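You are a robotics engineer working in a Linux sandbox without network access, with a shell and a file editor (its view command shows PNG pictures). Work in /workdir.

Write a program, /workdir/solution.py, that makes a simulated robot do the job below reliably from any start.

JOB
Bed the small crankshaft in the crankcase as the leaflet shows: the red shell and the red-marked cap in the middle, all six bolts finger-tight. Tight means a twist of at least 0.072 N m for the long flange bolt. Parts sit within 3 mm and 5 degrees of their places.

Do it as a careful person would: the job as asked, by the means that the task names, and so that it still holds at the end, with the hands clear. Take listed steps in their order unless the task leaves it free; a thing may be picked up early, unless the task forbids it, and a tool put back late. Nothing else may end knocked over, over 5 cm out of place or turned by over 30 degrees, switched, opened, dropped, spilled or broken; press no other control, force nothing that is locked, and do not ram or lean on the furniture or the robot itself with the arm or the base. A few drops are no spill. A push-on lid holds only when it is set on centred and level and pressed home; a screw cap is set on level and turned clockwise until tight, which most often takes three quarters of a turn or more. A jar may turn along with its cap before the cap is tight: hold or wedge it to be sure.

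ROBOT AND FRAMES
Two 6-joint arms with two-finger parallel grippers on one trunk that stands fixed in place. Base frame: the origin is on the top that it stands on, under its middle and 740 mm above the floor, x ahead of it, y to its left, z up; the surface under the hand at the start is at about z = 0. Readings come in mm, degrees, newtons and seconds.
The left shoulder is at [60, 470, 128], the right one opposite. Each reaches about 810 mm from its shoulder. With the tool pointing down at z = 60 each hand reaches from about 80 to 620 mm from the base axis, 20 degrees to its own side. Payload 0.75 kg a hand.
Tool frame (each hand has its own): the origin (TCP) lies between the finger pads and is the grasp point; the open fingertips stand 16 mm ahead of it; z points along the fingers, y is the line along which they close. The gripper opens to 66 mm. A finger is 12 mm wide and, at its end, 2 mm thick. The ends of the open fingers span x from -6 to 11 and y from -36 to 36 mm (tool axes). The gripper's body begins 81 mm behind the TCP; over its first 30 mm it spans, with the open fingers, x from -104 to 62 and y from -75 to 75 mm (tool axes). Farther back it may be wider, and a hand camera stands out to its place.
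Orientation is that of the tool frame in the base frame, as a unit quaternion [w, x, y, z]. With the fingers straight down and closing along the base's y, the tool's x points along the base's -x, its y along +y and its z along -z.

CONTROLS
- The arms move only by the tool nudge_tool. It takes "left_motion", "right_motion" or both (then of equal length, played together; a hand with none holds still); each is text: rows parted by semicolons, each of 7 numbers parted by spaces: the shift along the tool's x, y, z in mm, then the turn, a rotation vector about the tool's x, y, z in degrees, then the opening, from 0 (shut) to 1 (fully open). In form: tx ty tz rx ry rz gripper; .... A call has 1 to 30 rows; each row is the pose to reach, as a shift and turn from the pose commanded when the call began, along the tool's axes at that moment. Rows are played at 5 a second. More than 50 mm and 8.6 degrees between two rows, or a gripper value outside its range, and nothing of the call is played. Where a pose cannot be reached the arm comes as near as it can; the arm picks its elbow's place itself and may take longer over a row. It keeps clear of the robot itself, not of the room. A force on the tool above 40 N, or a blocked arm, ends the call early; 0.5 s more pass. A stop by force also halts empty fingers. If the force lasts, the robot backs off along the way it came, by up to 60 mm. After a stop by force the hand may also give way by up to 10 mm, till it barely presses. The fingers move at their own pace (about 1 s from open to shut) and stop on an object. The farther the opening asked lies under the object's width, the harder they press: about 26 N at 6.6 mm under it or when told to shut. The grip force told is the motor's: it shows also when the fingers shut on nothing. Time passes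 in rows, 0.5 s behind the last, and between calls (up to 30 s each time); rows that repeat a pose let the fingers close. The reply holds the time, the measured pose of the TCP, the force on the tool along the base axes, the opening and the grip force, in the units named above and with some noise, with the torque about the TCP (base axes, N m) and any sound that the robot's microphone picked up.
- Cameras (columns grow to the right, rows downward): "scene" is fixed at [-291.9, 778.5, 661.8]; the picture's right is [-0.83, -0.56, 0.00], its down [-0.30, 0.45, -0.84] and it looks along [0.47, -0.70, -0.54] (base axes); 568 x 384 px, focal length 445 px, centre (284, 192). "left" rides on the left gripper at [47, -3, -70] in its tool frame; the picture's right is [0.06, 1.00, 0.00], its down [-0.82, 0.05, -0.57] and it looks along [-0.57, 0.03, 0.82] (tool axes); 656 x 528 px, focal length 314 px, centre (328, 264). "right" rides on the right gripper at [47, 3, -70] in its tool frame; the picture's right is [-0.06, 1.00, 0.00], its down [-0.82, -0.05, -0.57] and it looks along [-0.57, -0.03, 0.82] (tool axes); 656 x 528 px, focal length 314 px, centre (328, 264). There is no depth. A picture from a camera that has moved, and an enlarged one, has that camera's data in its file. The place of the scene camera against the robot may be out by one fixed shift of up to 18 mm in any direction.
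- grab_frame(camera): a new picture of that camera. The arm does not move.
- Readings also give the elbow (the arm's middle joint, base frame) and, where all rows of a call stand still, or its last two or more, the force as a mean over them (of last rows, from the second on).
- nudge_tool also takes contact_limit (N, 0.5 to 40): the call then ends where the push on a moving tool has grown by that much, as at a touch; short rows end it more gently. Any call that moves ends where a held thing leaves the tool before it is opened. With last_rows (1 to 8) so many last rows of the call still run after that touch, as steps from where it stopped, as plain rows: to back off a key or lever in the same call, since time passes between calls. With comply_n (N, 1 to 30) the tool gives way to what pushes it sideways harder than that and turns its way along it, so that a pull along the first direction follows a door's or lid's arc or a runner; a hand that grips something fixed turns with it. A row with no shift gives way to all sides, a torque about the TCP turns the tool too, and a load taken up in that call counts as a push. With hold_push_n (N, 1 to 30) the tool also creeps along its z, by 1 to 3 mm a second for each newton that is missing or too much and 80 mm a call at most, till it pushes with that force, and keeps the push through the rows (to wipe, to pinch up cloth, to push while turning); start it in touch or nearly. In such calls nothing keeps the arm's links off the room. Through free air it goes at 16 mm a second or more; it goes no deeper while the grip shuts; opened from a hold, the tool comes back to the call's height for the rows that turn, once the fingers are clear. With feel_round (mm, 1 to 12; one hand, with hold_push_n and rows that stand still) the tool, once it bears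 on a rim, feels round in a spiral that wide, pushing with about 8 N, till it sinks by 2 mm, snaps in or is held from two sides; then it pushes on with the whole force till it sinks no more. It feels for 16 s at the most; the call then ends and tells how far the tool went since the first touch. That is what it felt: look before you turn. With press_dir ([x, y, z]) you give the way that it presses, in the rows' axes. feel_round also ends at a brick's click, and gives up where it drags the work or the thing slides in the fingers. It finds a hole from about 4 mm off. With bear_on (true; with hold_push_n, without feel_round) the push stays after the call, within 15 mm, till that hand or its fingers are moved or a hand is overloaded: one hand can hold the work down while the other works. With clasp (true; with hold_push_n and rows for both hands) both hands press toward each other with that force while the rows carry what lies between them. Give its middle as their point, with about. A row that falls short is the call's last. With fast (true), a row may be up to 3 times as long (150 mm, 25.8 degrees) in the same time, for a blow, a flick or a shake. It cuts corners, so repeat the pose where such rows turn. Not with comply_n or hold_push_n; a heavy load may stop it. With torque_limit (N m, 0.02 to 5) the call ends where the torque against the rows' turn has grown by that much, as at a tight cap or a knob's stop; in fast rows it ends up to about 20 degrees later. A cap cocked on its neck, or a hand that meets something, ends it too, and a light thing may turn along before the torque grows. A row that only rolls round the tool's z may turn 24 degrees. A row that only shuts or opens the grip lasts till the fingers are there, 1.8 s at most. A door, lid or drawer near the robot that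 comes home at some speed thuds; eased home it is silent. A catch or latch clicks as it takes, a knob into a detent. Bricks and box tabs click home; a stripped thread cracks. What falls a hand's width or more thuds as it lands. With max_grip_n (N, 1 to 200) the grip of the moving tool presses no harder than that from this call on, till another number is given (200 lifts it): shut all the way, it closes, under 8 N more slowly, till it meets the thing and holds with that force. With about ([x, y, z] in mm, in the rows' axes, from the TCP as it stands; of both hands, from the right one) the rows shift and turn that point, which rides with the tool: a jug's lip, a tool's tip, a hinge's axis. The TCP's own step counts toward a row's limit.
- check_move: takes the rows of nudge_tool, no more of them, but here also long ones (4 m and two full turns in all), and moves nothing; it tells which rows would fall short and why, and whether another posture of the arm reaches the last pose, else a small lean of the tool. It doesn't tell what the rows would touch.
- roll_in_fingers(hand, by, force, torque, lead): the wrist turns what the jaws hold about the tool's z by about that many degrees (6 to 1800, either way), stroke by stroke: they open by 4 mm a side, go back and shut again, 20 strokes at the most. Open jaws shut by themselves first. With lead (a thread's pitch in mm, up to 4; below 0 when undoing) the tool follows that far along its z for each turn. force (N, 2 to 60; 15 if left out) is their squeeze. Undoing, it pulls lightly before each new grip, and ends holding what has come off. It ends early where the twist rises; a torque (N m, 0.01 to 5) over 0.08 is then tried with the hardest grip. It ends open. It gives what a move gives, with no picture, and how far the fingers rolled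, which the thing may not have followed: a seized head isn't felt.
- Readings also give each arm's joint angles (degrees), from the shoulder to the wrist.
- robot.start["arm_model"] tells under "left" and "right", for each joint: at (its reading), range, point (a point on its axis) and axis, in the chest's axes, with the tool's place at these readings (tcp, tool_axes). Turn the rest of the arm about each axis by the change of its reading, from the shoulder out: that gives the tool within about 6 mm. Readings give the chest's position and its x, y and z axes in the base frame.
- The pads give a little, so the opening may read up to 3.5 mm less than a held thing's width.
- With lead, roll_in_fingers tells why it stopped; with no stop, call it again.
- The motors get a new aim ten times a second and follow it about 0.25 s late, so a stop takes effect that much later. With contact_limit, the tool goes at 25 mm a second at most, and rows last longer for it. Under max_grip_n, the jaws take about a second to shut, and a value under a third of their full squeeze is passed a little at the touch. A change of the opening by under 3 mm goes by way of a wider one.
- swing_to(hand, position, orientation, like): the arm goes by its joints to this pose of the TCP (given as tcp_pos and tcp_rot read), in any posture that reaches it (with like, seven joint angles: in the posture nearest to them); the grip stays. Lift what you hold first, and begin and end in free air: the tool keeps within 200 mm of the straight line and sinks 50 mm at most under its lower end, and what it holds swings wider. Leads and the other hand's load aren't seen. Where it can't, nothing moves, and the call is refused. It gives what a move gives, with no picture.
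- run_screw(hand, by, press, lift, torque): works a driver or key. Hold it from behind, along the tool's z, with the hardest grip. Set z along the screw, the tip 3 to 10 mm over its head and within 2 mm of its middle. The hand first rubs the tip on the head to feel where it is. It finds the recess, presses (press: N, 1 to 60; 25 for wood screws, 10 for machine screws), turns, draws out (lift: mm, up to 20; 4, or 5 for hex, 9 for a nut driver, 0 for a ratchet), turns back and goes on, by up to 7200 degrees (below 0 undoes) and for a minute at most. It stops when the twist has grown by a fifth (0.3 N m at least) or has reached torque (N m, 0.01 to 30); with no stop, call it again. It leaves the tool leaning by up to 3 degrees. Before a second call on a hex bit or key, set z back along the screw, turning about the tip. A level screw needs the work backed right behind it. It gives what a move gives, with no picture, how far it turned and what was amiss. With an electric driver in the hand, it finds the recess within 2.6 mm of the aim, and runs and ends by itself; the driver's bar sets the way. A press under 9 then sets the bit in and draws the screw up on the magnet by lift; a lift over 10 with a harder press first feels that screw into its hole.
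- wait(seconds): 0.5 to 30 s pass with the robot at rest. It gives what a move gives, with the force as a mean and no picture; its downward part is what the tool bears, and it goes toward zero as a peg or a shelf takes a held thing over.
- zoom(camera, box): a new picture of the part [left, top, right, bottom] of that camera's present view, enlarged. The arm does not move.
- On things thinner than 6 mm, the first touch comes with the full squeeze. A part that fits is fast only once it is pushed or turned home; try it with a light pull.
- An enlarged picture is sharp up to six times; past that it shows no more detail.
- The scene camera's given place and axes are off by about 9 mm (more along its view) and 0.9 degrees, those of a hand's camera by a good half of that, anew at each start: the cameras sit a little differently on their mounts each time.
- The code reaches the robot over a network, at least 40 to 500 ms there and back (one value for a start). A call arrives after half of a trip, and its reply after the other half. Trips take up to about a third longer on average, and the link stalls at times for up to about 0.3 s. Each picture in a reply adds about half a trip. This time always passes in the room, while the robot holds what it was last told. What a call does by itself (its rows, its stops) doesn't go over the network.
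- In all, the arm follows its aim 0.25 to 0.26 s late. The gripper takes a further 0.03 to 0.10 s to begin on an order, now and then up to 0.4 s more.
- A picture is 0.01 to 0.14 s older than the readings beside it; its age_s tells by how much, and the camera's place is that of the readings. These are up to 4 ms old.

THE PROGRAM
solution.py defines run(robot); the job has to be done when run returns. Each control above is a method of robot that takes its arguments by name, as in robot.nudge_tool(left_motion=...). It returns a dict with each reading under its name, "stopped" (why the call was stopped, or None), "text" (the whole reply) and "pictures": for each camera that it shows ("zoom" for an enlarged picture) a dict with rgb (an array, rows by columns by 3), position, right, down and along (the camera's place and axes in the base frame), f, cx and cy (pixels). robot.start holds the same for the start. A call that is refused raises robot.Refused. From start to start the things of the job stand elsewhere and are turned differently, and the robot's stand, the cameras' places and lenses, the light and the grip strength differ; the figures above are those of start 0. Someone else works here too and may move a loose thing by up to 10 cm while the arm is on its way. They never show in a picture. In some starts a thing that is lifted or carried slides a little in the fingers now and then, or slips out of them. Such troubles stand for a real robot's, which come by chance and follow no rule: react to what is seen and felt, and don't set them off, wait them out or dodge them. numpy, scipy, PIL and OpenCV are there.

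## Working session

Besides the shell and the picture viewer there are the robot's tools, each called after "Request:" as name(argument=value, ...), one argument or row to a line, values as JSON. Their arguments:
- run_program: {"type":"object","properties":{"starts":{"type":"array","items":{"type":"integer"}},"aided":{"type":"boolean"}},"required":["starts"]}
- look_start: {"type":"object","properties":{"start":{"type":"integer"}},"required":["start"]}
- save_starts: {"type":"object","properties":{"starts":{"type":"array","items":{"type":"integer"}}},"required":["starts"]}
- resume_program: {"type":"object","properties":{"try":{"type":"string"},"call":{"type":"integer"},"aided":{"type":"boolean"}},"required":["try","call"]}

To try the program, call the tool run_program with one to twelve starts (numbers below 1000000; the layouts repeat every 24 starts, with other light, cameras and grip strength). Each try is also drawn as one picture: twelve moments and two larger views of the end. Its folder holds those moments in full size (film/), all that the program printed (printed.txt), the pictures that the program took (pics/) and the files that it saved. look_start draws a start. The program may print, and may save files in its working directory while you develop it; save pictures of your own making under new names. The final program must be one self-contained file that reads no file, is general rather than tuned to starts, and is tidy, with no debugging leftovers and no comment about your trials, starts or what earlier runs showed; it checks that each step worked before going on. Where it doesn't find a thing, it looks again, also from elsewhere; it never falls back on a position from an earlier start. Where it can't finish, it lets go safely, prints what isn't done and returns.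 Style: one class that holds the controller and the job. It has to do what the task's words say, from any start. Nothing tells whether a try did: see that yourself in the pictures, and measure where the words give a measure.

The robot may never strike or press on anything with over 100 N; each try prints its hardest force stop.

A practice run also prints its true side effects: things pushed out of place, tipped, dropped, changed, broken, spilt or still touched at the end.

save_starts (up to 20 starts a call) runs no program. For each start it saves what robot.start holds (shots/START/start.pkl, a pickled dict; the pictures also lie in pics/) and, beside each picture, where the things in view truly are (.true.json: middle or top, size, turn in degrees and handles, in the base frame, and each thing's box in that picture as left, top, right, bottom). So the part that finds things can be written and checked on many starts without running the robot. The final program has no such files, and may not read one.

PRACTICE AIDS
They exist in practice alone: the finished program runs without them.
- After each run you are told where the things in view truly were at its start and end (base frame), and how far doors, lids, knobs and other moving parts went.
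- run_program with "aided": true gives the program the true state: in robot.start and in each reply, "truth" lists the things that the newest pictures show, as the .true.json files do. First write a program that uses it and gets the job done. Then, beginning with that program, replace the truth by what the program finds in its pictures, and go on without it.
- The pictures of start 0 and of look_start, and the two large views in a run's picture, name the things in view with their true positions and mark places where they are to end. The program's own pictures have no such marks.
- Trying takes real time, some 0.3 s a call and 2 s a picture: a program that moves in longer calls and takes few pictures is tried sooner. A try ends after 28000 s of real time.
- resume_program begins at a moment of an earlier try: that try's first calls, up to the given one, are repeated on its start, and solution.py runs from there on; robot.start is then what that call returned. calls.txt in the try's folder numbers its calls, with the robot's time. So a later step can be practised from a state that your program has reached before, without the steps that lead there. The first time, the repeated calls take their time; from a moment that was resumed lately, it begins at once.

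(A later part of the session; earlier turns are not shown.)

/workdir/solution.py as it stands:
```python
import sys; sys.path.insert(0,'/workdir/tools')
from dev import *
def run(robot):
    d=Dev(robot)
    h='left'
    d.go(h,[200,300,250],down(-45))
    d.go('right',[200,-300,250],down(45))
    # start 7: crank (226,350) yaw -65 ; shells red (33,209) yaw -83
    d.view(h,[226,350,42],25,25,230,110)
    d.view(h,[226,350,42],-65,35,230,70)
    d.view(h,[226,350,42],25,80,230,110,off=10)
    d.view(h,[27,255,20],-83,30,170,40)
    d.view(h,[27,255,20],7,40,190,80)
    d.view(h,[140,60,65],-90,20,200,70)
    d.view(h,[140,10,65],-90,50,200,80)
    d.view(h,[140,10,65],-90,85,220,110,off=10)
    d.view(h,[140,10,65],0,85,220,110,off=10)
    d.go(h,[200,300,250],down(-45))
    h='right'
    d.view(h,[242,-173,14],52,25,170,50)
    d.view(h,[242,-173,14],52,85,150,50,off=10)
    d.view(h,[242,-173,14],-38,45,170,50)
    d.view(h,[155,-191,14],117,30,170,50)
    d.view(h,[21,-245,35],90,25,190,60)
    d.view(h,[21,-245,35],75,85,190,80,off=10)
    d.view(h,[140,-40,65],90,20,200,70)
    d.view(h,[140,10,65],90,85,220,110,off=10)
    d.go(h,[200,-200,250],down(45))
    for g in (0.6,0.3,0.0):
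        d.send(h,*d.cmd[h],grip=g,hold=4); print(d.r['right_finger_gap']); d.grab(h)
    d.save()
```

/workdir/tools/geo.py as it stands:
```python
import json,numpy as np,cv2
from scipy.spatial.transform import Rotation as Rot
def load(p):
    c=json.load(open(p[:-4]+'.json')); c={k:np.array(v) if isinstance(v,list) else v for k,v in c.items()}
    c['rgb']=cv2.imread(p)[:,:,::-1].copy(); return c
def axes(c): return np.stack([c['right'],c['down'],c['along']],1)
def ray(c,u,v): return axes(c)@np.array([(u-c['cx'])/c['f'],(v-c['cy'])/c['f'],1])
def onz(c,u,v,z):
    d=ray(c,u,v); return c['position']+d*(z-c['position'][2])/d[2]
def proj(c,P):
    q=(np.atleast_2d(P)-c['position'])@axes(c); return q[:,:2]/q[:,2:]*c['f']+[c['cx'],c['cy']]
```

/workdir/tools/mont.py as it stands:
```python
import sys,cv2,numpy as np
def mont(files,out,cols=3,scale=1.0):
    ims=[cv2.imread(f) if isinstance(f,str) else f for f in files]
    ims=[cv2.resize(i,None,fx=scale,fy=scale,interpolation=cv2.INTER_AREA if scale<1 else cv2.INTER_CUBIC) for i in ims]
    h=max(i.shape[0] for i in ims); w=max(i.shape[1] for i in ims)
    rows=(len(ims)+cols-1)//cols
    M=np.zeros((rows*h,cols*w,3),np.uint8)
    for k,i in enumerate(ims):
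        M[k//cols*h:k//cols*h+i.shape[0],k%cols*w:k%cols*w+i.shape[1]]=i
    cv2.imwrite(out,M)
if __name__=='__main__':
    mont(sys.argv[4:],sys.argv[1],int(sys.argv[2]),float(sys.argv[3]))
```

Request:
run_program(
  starts=[7],
)

```text
start 7: the program ran to its end; ended at 98 s after 95 calls; force stops 0; side effects: none; picture: runs/006_start7/film.png
truly, at the start (base frame, mm): small crankshaft middle [226.0, 350.0, 42.0], turned -65.0 degrees; copper bearing shell middle [20.0, 312.0, 21.0], turned -83.0 degrees; narrow main cap middle [155.0, -191.0, 14.0], turned -63.0 degrees; red bearing shell middle [33.0, 209.0, 21.0], turned -83.0 degrees; wide main cap middle [242.0, -173.0, 14.0], turned -128.0 degrees; copper bearing shell middle [27.0, 260.0, 21.0], turned -83.0 degrees; narrow main cap middle [332.0, -232.0, 14.0], turned -66.0 degrees; long flange bolt middle [10.0, -195.0, 29.0], turned -105.0 degrees; long flange bolt middle [55.0, -206.0, 29.0], turned -105.0 degrees; long flange bolt middle [-1.0, -239.0, 29.0], turned -105.0 degrees; long flange bolt middle [43.0, -251.0, 29.0], turned -105.0 degrees; long flange bolt middle [-13.0, -284.0, 29.0], turned -105.0 degrees; long flange bolt middle [31.0, -295.0, 29.0], turned -105.0 degrees; leaflet middle [446.0, 65.0, 133.0], turned -94.0 degrees; crankshaft holder middle [230.0, 341.0, 19.0], turned -65.0 degrees; long bolt holder middle [21.0, -245.0, 15.0], turned -105.0 degrees
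truly, at the end (base frame, mm): small crankshaft middle [226.0, 350.0, 42.0], turned -65.0 degrees; copper bearing shell middle [20.0, 312.0, 21.0], turned -83.0 degrees; narrow main cap middle [155.0, -191.0, 14.0], turned -63.0 degrees; red bearing shell middle [33.0, 209.0, 21.0], turned -83.0 degrees; wide main cap middle [242.0, -173.0, 14.0], turned -128.0 degrees; copper bearing shell middle [27.0, 260.0, 21.0], turned -83.0 degrees; narrow main cap middle [332.0, -232.0, 14.0], turned -66.0 degrees; long flange bolt middle [10.0, -195.0, 29.0], turned -105.0 degrees; long flange bolt middle [55.0, -206.0, 29.0], turned -105.0 degrees; long flange bolt middle [-1.0, -239.0, 29.0], turned -105.0 degrees; long flange bolt middle [43.0, -251.0, 29.0], turned -105.0 degrees; long flange bolt middle [-13.0, -284.0, 29.0], turned -105.0 degrees; long flange bolt middle [31.0, -295.0, 29.0], turned -105.0 degrees; crankshaft holder middle [230.0, 341.0, 19.0], turned -65.0 degrees; long bolt holder middle [21.0, -245.0, 15.0], turned -105.0 degrees; shell holder middle [27.0, 260.0, 12.0], turned -83.0 degrees
 [-0.2   0.88 -0.13] F [0.5, 1.8, 3.1] q [65.1, -19.0, 0.0, 152.9, -24.1, 17.6, 34.0]
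52 grab right
53 zoom right [np.float64(240.85663452104504), np.float64(176.55010837840592), np.float64(428.4004233122713), np.float64(327.4999871615881)]
56 right t=59.3 [ 259.  -151.2   89.6] err [-1.4 -1.  -4. ] [-0.17  0.84 -0.03] F [0.0, 0.9, 3.7] q [58.0, 11.3, 0.0, 101.8, -0.1, 71.4, 6.0]
57 grab right
58 zoom right [np.float64(212.46134425066384), np.float64(18.204398179430854), np.float64(439.0910478168498), np.float64(200.61367178148296)]
61 right t=64.9 [ 193.3 -135.    73.4] err [-2.5  0.5 -4.4] [ 0.12  0.75 -0.29] F [0.8, 1.3, 3.5] q [73.5, 9.1, 0.0, 108.8, -11.0, 66.0, 116.0]
62 grab right
63 zoom right [np.float64(238.71024157567228), np.float64(180.4088990614003), np.float64(420.638363828131), np.float64(326.8388511182573)]
66 right t=72.8 [ 189.1 -257.9   55.4] err [-3.5 -2.  -4.5] [-0.42  0.9  -0.09] F [0.9, 1.0, 3.3] q [39.3, -13.6, 0.0, 143.5, 32.9, 48.5, -99.8]
67 grab right
68 zoom right [np.float64(250.33274198230865), np.float64(180.49265338840962), np.float64(432.97634936603504), np.float64(327.4984837216528)]
71 right t=77.7 [  21.  -341.5   78.2] err [-4.4 -2.  -2.6] [-0.41  1.01 -0.32] F [1.1, -1.6, 3.8] q [141.5, -65.3, 0.0, 165.7, -26.9, 62.9, 59.7]
72 grab right
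73 zoom right [np.float64(240.30086016443317), np.float64(174.43935444658078), np.float64(439.6156903496766), np.float64(334.8634860590938)]
76 right t=81.8 [  27.3 -221.7  150.4] err [-1.   0.2 -3. ] [-0.43  1.2  -0.09] F [-1.7, 0.5, 2.5] q [96.8, -15.6, 0.0, 121.2, 0.6, 78.9, 21.6]
77 grab right
78 zoom right [np.float64(187.66197832434113), np.float64(0.0), np.float64(475.9191862439444), np.float64(232.01189905724166)]
81 right t=85.6 [ 140.  -149.3  103. ] err [-2.7  0.2 -5. ] [0.1  1.   0.06] F [-0.1, 0.8, 4.5] q [68.8, -17.3, 0.0, 139.6, 25.5, 26.7, -41.3]
82 grab right
83 zoom right [np.float64(230.04710284622314), np.float64(166.7468454006068), np.float64(448.0807591612018), np.float64(342.2373492638823)]
86 right t=89.5 [140.   31.5 210.3] err [-1.3  0.6  2.8] [ 0.75  0.72 -0.27] F [-2.0, -18.6, -7.7] q [81.4, 40.6, 0.0, 32.0, -1.7, 113.0, -9.4]
87 grab right
88 zoom right [np.float64(158.2508706926225), np.float64(0.0), np.float64(505.2690446848969), np.float64(279.30731077426964)]
89 right t=92.0 [ 200. -200.  250.] err [-0.1 -2.8  0.1] [ 0.4   0.54 -0.54] F [2.9, 6.4, 3.8] q [63.3, -9.8, 0.0, 96.8, -0.7, 93.2, 17.8]
40.1
91 grab right
19.9
93 grab right
0.1
95 grab right
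```

```bash
cd /workdir; ls runs/006_start7/pics/*zoom.png | tr '\n' ' ' | sed 's/runs.006_start7.pics.//g'; python3 tools/mont.py view/m1.png 3 1 $(ls runs/006_start7/pics/*zoom.png | head -9);  python3 tools/mont.py view/m2.png 3 1 $(ls runs/006_start7/pics/*zoom.png | tail -8) $(ls runs/006_start7/pics/*right.png | tail -2 | head -1)
```

```text
008_zoom.png 014_zoom.png 020_zoom.png 026_zoom.png 032_zoom.png 038_zoom.png 043_zoom.png 049_zoom.png 055_zoom.png 062_zoom.png 068_zoom.png 074_zoom.png 080_zoom.png 086_zoom.png 092_zoom.png 097_zoom.png 103_zoom.png 
```

View /workdir/view/m1.png

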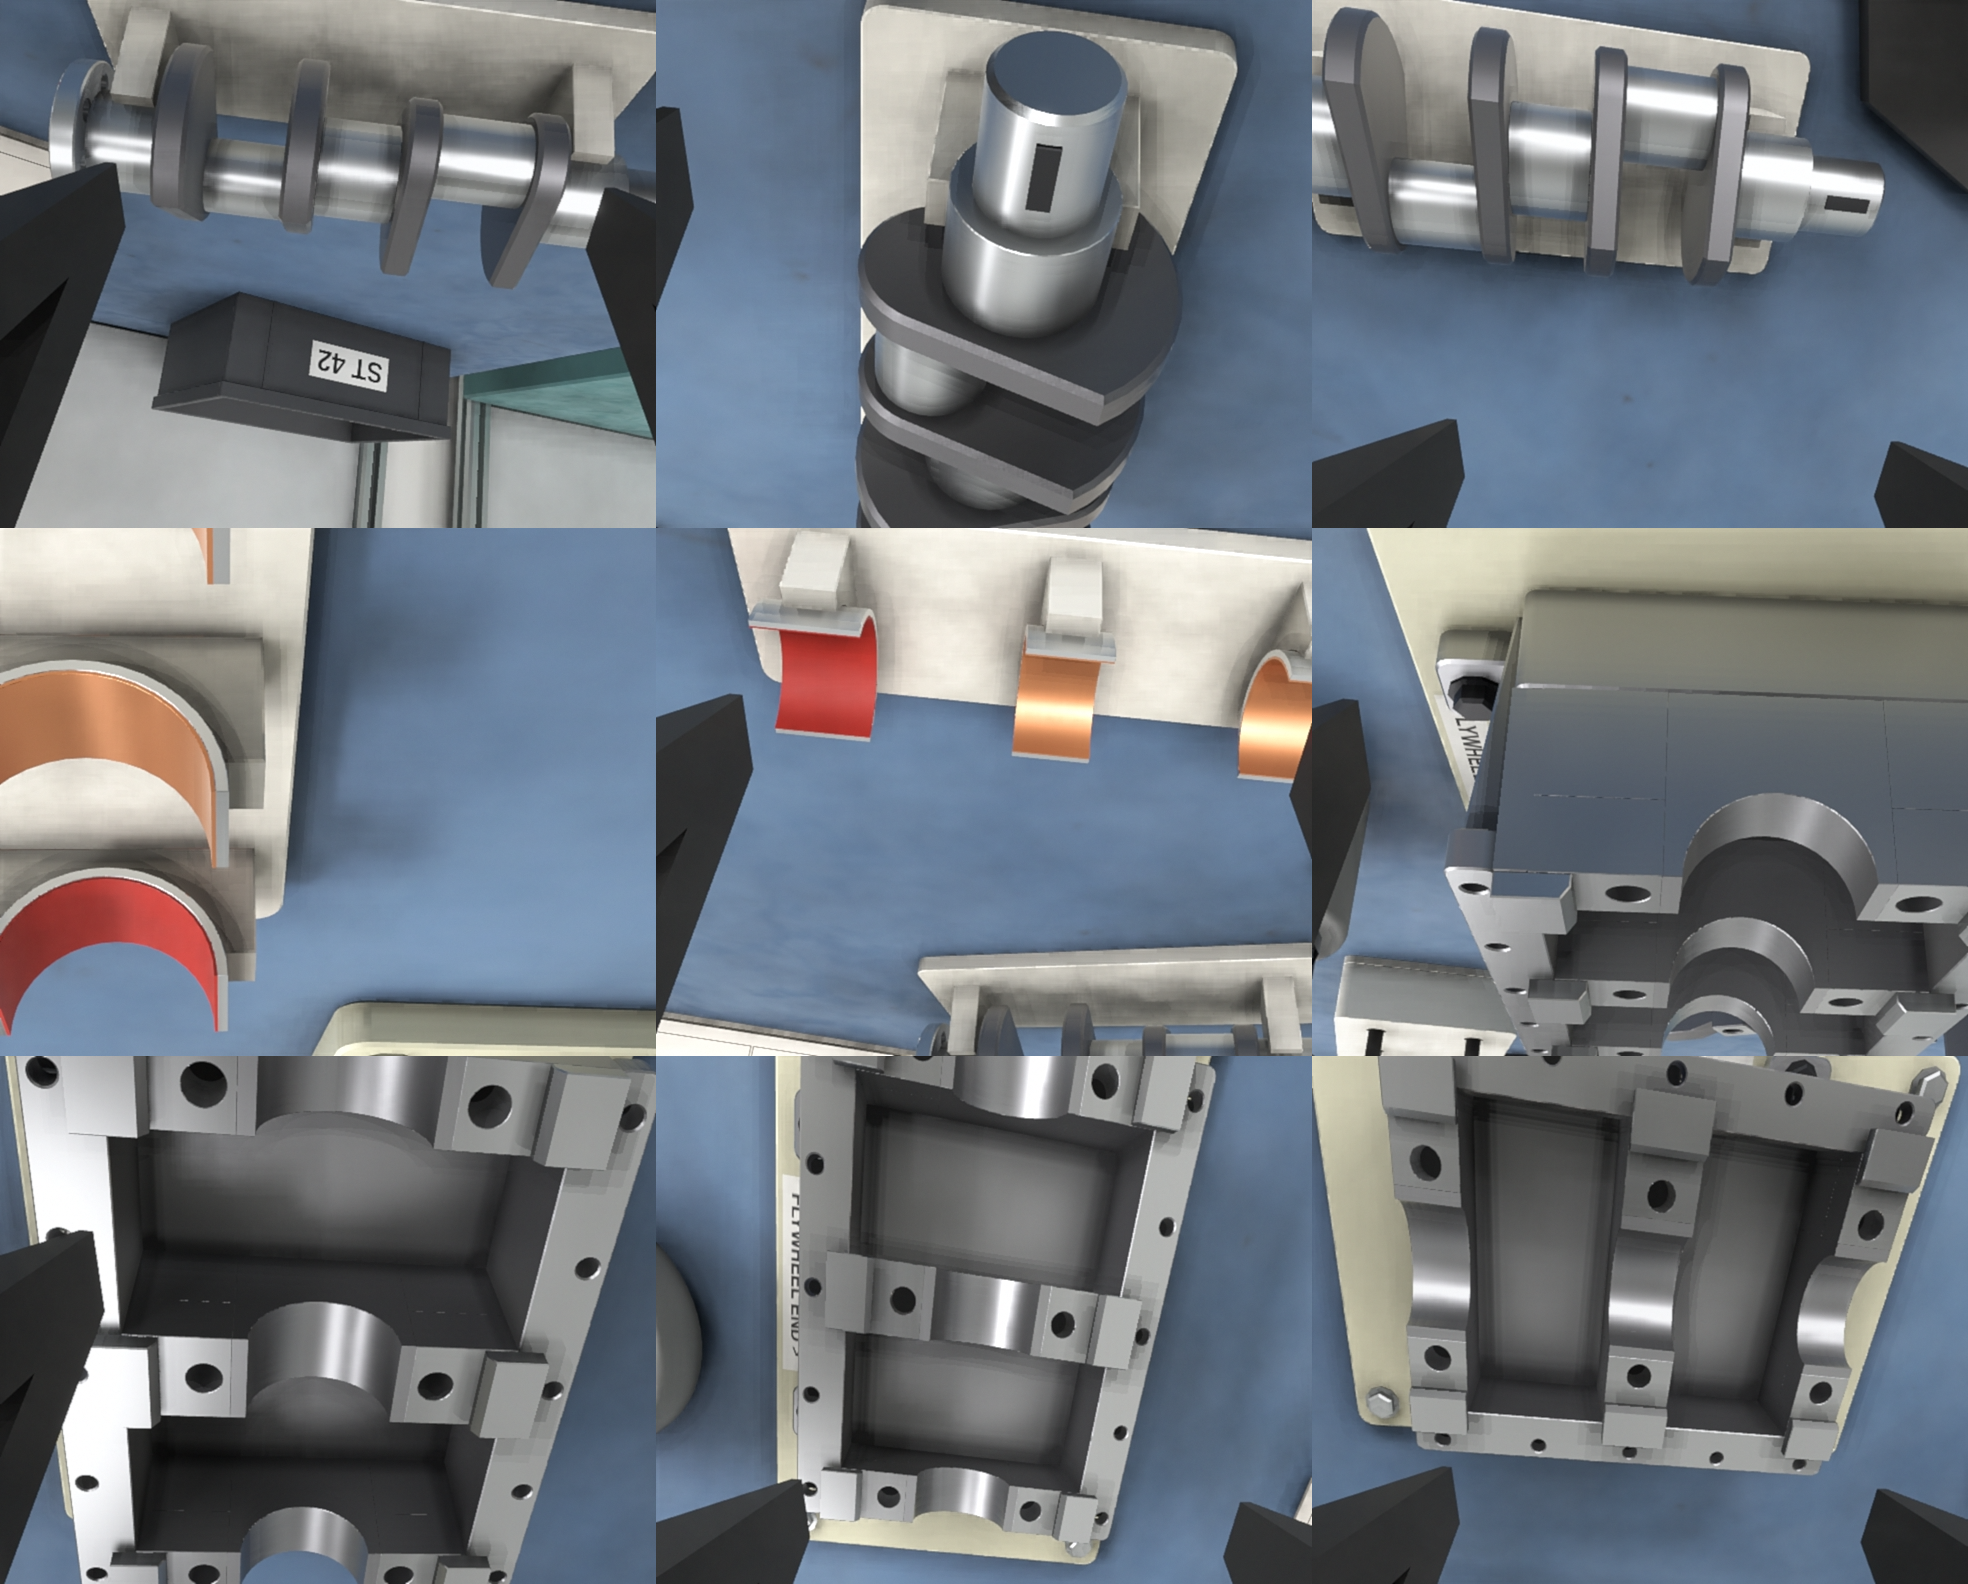

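View /workdir/view/m2.png

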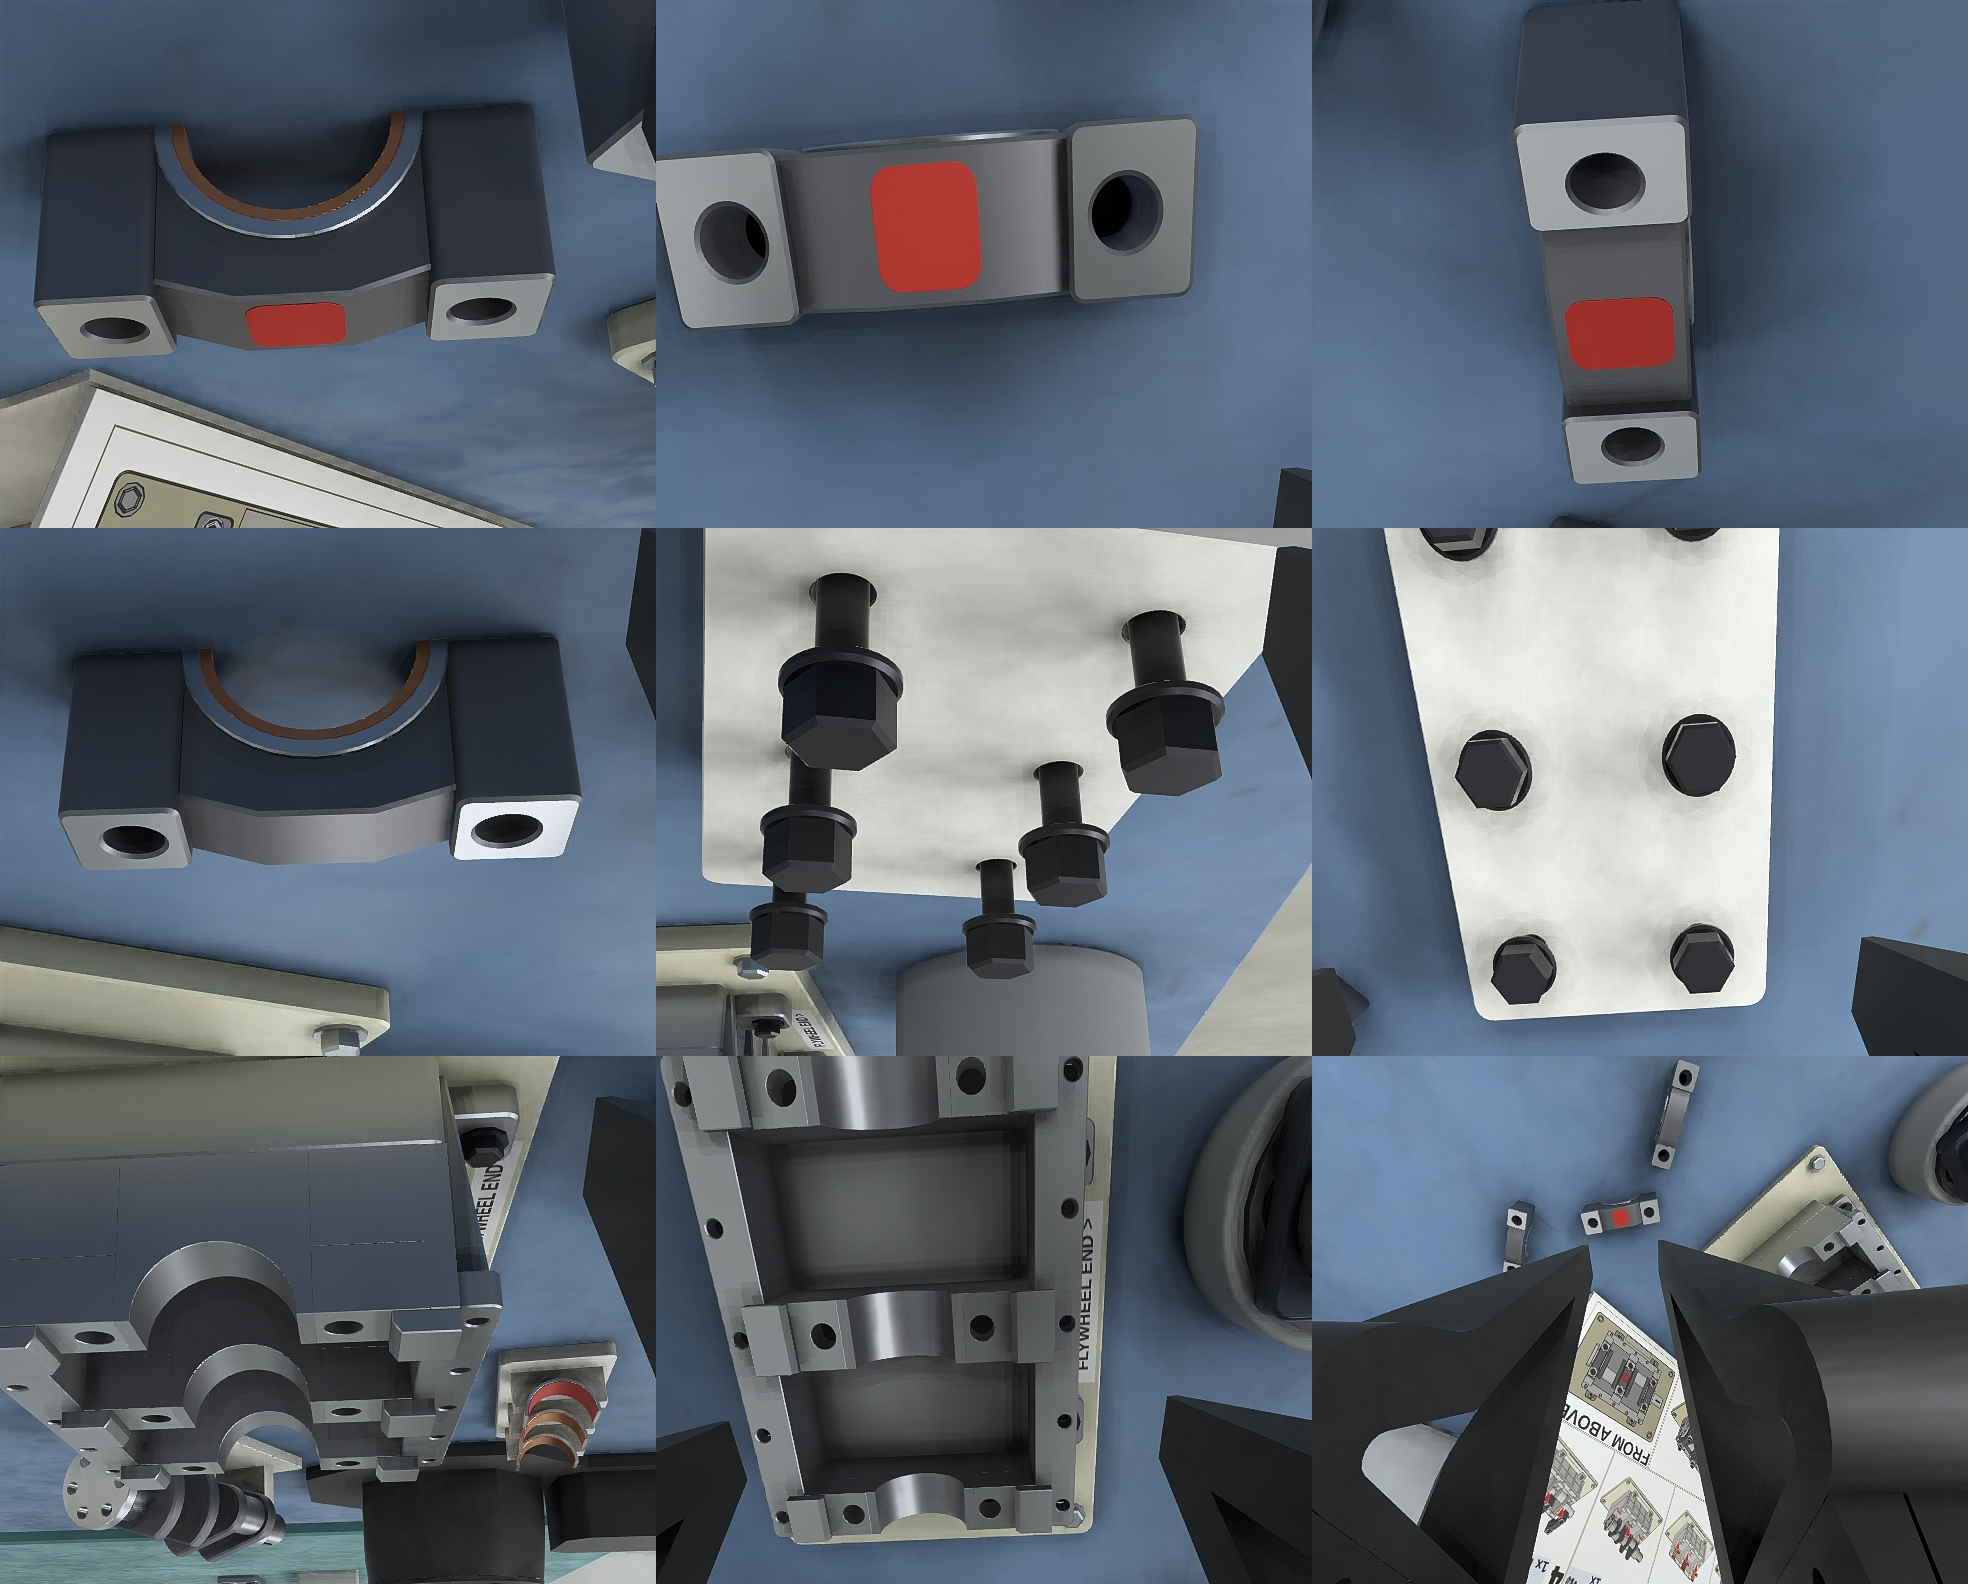

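```bash
cd /workdir
cat > tools/fit0.py <<'E'
import numpy as np,cv2
from scipy.spatial.transform import Rotation as Rot
from scipy.optimize import least_squares
from geo import *
def T(R=np.eye(3),p=(0,0,0)):
    M=np.eye(4);M[:3,:3]=R;M[:3,3]=p;return M
def exp(x): return T(Rot.from_rotvec(np.radians(x[3:])).as_matrix(),x[:3])
def rz(a): return Rot.from_euler('z',a,degrees=True).as_matrix()
def camT(c):
    u,_,v=np.linalg.svd(axes(c)); return T(u@v,c['position'])
def px(c,M,P):
    q=P@M[:3,:3].T+M[:3,3]; return q[...,:2]/q[...,2:]*c['f']+[c['cx'],c['cy']]
def pnp(c,M,P,uv):
    P=np.array(P,float);uv=np.array(uv,float)
    r=least_squares(lambda x:(px(c,M@exp(x),P)-uv).ravel(),np.zeros(6)); return M@exp(r.x),np.sqrt(np.mean(r.fun**2))
def bundle(views,par,free,init,verbose=True):
    """views: list of (cam,[(fn(par)->xyz, u, v)])"""
    Ms=[np.linalg.inv(camT(c))@i for (c,_),i in zip(views,init)]
    def res(x):
        p=dict(par);p.update(zip(free,x[:len(free)]));out=[]
        for k,((c,ob),M) in enumerate(zip(views,Ms)):
            P=np.array([eval(o[0],{'np':np},p) for o in ob],float)
            out.append((px(c,M@exp(x[len(free)+6*k:][:6]),P)-np.array([o[1:] for o in ob])).ravel())
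        return np.concatenate(out)
    r=least_squares(res,np.r_[[par[k] for k in free],np.zeros(6*len(views))],loss='soft_l1')
    print({k:round(v,2) for k,v in zip(free,r.x)},'rms',np.sqrt(np.mean(r.fun**2)).round(2),'max',abs(r.fun).max().round(1))
    return [M@exp(r.x[len(free)+6*k:][:6]) for k,M in enumerate(Ms)]
E
cat > /tmp/a.py <<'E'
import sys; sys.path.insert(0,'/workdir/tools')
from fit0 import *
D='runs/006_start7/pics/'
def V(n,ox,oy,ob): return (load(D+'%03d_zoom.png'%n),[(e,u-ox,v-oy) for e,u,v in ob])
views=[
V(43,0,1056,[('(-a,b,0)',203,1084),('(a,b,0)',489,1106),('(-a,0,0)',204,1377),('(a,0,0)',435,1386),('(-a,-b,0)',210,1573),('(a,-b,0)',403,1575),('(-s,c,zs)',42,1072),('(s,c,zs)',631,1116),('(s,d,zs)',587,1268),('(s,0,zs)',552,1390),('(s,-d,zs)',521,1491),('(-s,-d,zs)',86,1482),('(-s,-c,zs)',96,1573),
 ('(-r1,-w,h)',149,1427),('(r2,-w,h)',530,1438),('(r2,w,h)',547,1356),('(r1,w,h)',492,1354),('(r1,-w,h)',481,1437),('(R,-w,0)',390,1420),('(-R,-w,0)',246,1415),('(R,w,0)',400,1346),('(r2,b-n,h)',606,1169),('(r1,b-n,h)',541,1165)]),
V(49,656,1056,[('(a,b,0)',1105,1081),('(-a,0,0)',903,1299),('(a,0,0)',1062,1324),('(-a,-b,0)',888,1496),('(a,-b,0)',1030,1511),('(-s,d,zs)',815,1163),('(-s,0,zs)',813,1286),('(-s,-d,zs)',811,1393),('(-s,-c,zs)',809,1488),('(s,c,zs)',1194,1100),('(s,d,zs)',1166,1226),('(s,0,zs)',1142,1336),('(s,-d,zs)',1120,1433),('(s,-c,zs)',1101,1518),('(-r2,w,h)',827,1251),('(-r2,-w,h)',825,1324)]),
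V(55,1312,1056,[('(-a,-b,0)',1425,1162),('(-a,0,0)',1661,1195),('(-a,b,0)',1870,1224),('(a,-b,0)',1437,1357),('(a,0,0)',1639,1376),('(a,b,0)',1820,1392),('(-s,0,zs)',1677,1073),('(-s,d,zs)',1794,1093),('(-s,c,zs)',1904,1112),('(s,-d,zs)',1538,1445),('(s,d,zs)',1716,1458),('(s,c,zs)',1799,1464),('(-r2,-w,h)',1635,1089),('(-r2,w,h)',1715,1102)]),
V(38,1312,528,[('(-a,b,0)',1627,893),('(a,b,0)',1918,904),('(-a,0,0)',1629,994),('(a,0,0)',1846,1002),('(-s,c,zs)',1473,887),('(-s,d,zs)',1497,946),('(-s,0,zs)',1515,990),('(-s,-d,zs)',1529,1024),('(-R,b+n,0)',1682,877),('(R,b+n,0)',1877,883),('(-r2,b+n,0)',1492,871),('(-r2,b+n,h)',1494,895),('(-r1,b+n,h)',1562,898),('(-r0,b+n,0)',1569,874),('(-r0,b+n,h0)',1570,889),('(-fx,b+n,zs)',1446,868)]),
V(103,656,1056,[('(a,-b,0)',780,1087),('(-a,-b,0)',971,1077),('(a,0,0)',823,1335),('(-a,0,0)',982,1327),('(a,b,0)',853,1513),('(-a,b,0)',989,1508),('(s,-d,zs)',714,1228),('(s,d,zs)',763,1435),('(-s,-c,zs)',1072,1070),('(-s,-d,zs)',1069,1207),('(-s,0,zs)',1067,1323),('(-s,d,zs)',1064,1420),('(-s,c,zs)',1063,1504)])]
par=dict(a=26,b=65,s=54,c=66,d=33,zs=0,r0=36.5,r1=38,r2=50,h=6,h0=4,w=11,n=9,R=17,fx=58)
Ms=bundle(views,par,[k for k in par if k!='a'],[T(rz(0),(140,0,65))]*5)
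for (c,_),M in zip(views,Ms):
    W=camT(c)@M; print(W[:3,3].round(1),np.degrees(Rot.from_matrix(W[:3,:3]).as_rotvec()).round(2))
print('cap')
views=[
V(62,0,0,[('(-a,0,H)',113,330),('(a,0,H)',481,311),('(-L,-w,0)',46,134),('(L,-w,0)',534,104),('(-R,-w,0)',154,126),('(R,-w,0)',423,111),('(-r,-w,0)',185,125),('(r,-w,0)',391,112),('(-L,-w,H)',35,305),('(L,-w,H)',555,279),('(-b,-w,H)',157,299),('(b,-w,H)',431,284),('(-b,w,H)',175,354),('(b,w,H)',427,341),('(-L,w,H)',68,359),('(L,w,H)',536,336),('(-b,-w2,h1)',155,283),('(b,-w2,h1)',430,267),('(-e,-w2,H2)',243,300),('(e,-w2,H2)',342,294),('(0,0,H2)',296,324)]),
V(68,656,0,[('(-a,0,H)',731,241),('(a,0,H)',1125,210),('(L,-w,H)',1198,116),('(L,w,H)',1192,296),('(b,-w,H)',1072,123),('(b,w,H)',1073,301),('(-b,-w,H)',772,150),('(-b,w,H)',796,321),('(-L,w,H)',686,331),('(0,0,H2)',926,227)]),
V(74,1312,0,[('(-a,0,H)',1605,183),('(a,0,H)',1632,446),('(-L,-w,H)',1688,119),('(-L,w,H)',1514,128),('(-b,-w,H)',1690,223),('(-b,w,H)',1530,231),('(b,-w,H)',1699,412),('(b,w,H)',1563,417),('(L,-w,H)',1701,479),('(L,w,H)',1572,484),('(0,0,H2)',1620,333),('(-L,w,0)',1528,8)])]
par=dict(a=26,L=36,H=28,w=10.5,R=19,r=15,b=18,w2=10,h1=24,H2=28,e=7)
Ms=bundle(views,par,[k for k in par if k!='a'],[T(rz(-38),(242,-173,0))]*3)
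for (c,_),M in zip(views,Ms):
    W=camT(c)@M; print(W[:3,3].round(1),np.degrees(Rot.from_matrix(W[:3,:3]@rz(38)).as_rotvec()).round(2))
E
python3 /tmp/a.py
```

```text
{'b': np.float64(64.59), 's': np.float64(53.45), 'c': np.float64(64.67), 'd': np.float64(32.34), 'zs': np.float64(-0.1), 'r0': np.float64(35.64), 'r1': np.float64(36.78), 'r2': np.float64(48.71), 'h': np.float64(4.64), 'h0': np.float64(2.97), 'w': np.float64(10.57), 'n': np.float64(8.62), 'R': np.float64(16.59), 'fx': np.float64(56.77)} rms 1.31 max 7.7
[138.6  10.7  87.5] [-5.1   3.66 -2.38]
[140.    5.6  77.4] [-5.17  4.37 -4.96]
[139.4  12.   82.4] [-5.14  4.29 -4.06]
[165.5  22.4 101.2] [-5.1  -0.76  1.75]
[167.4  21.6  79. ] [-0.26 -1.19 -0.43]
cap
{'L': np.float64(-1181887888.61), 'H': np.float64(922163564.12), 'w': np.float64(345375811.22), 'R': np.float64(-654597454.31), 'r': np.float64(-501517526.57), 'b': np.float64(-637159551.36), 'w2': np.float64(315284562.56), 'h1': np.float64(824423503.34), 'H2': np.float64(936697540.99), 'e': np.float64(-225279763.58)} rms 45.95 max 198.1
[ 3.16674436e+09  3.65165974e+09 -3.01325093e+09] [-0.74 -0.13  0.65]
[ 4.26227374e+08 -1.99051065e+07 -5.49508431e+09] [ 2.68 -1.02  0.43]
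[ 2.95318908e+09 -2.56490490e+09 -4.55213380e+09] [ 2.0500e+00 -7.0000e-02 -1.7963e+02]
```

```bash
cd /workdir; sed -i 's/w=10.5,R=19,r=15,b=18,w2=10/w=-10.5,R=19,r=15,b=18,w2=-10/; s/rz(-38)/rz(142)/; s/rz(38)/rz(-142)/' /tmp/a.py; sed -i 's/round(v,2) for/round(float(v),2) for/' tools/fit0.py; python3 /tmp/a.py | tail -4; python3 - <<'E'
import sys; sys.path.insert(0,'/workdir/tools')
from fit0 import *
# precise bolt spacing and shell spacing from the true places
import glob
bs=[];ss=[]
for f in glob.glob('shots/*/pics/000_scene.true.json'):
    t=json.load(open(f))['things']
    B=np.array([x['centre'] for x in t if 'flange' in x['name']]); S=np.array([x['centre'] for x in t if 'bearing' in x['name']])
    if len(B)==6:
        d=np.linalg.norm(B[:,None]-B,axis=2); bs+=list(d[(d>40)&(d<50)])
    if len(S)==3:
        d=np.linalg.norm(S[:,None]-S,axis=2); ss.append(d.max())
print(np.mean(bs),np.mean(ss))
E
```

```text
{'L': 34.86, 'H': 27.15, 'w': -10.18, 'R': 19.29, 'r': 14.78, 'b': 18.77, 'w2': -9.25, 'h1': 24.28, 'H2': 27.6, 'e': 6.64} rms 1.33 max 5.1
[ 240.9 -182.7   -1.1] [-0.71 -0.17  0.6 ]
[ 244.4 -180.7    6.2] [ 3.31 -2.01  0.43]
[ 236.8 -172.5    4.3] [ 2.0400e+00  3.0000e-02 -1.7965e+02]
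45.969203069917825 104.06497963176798
```

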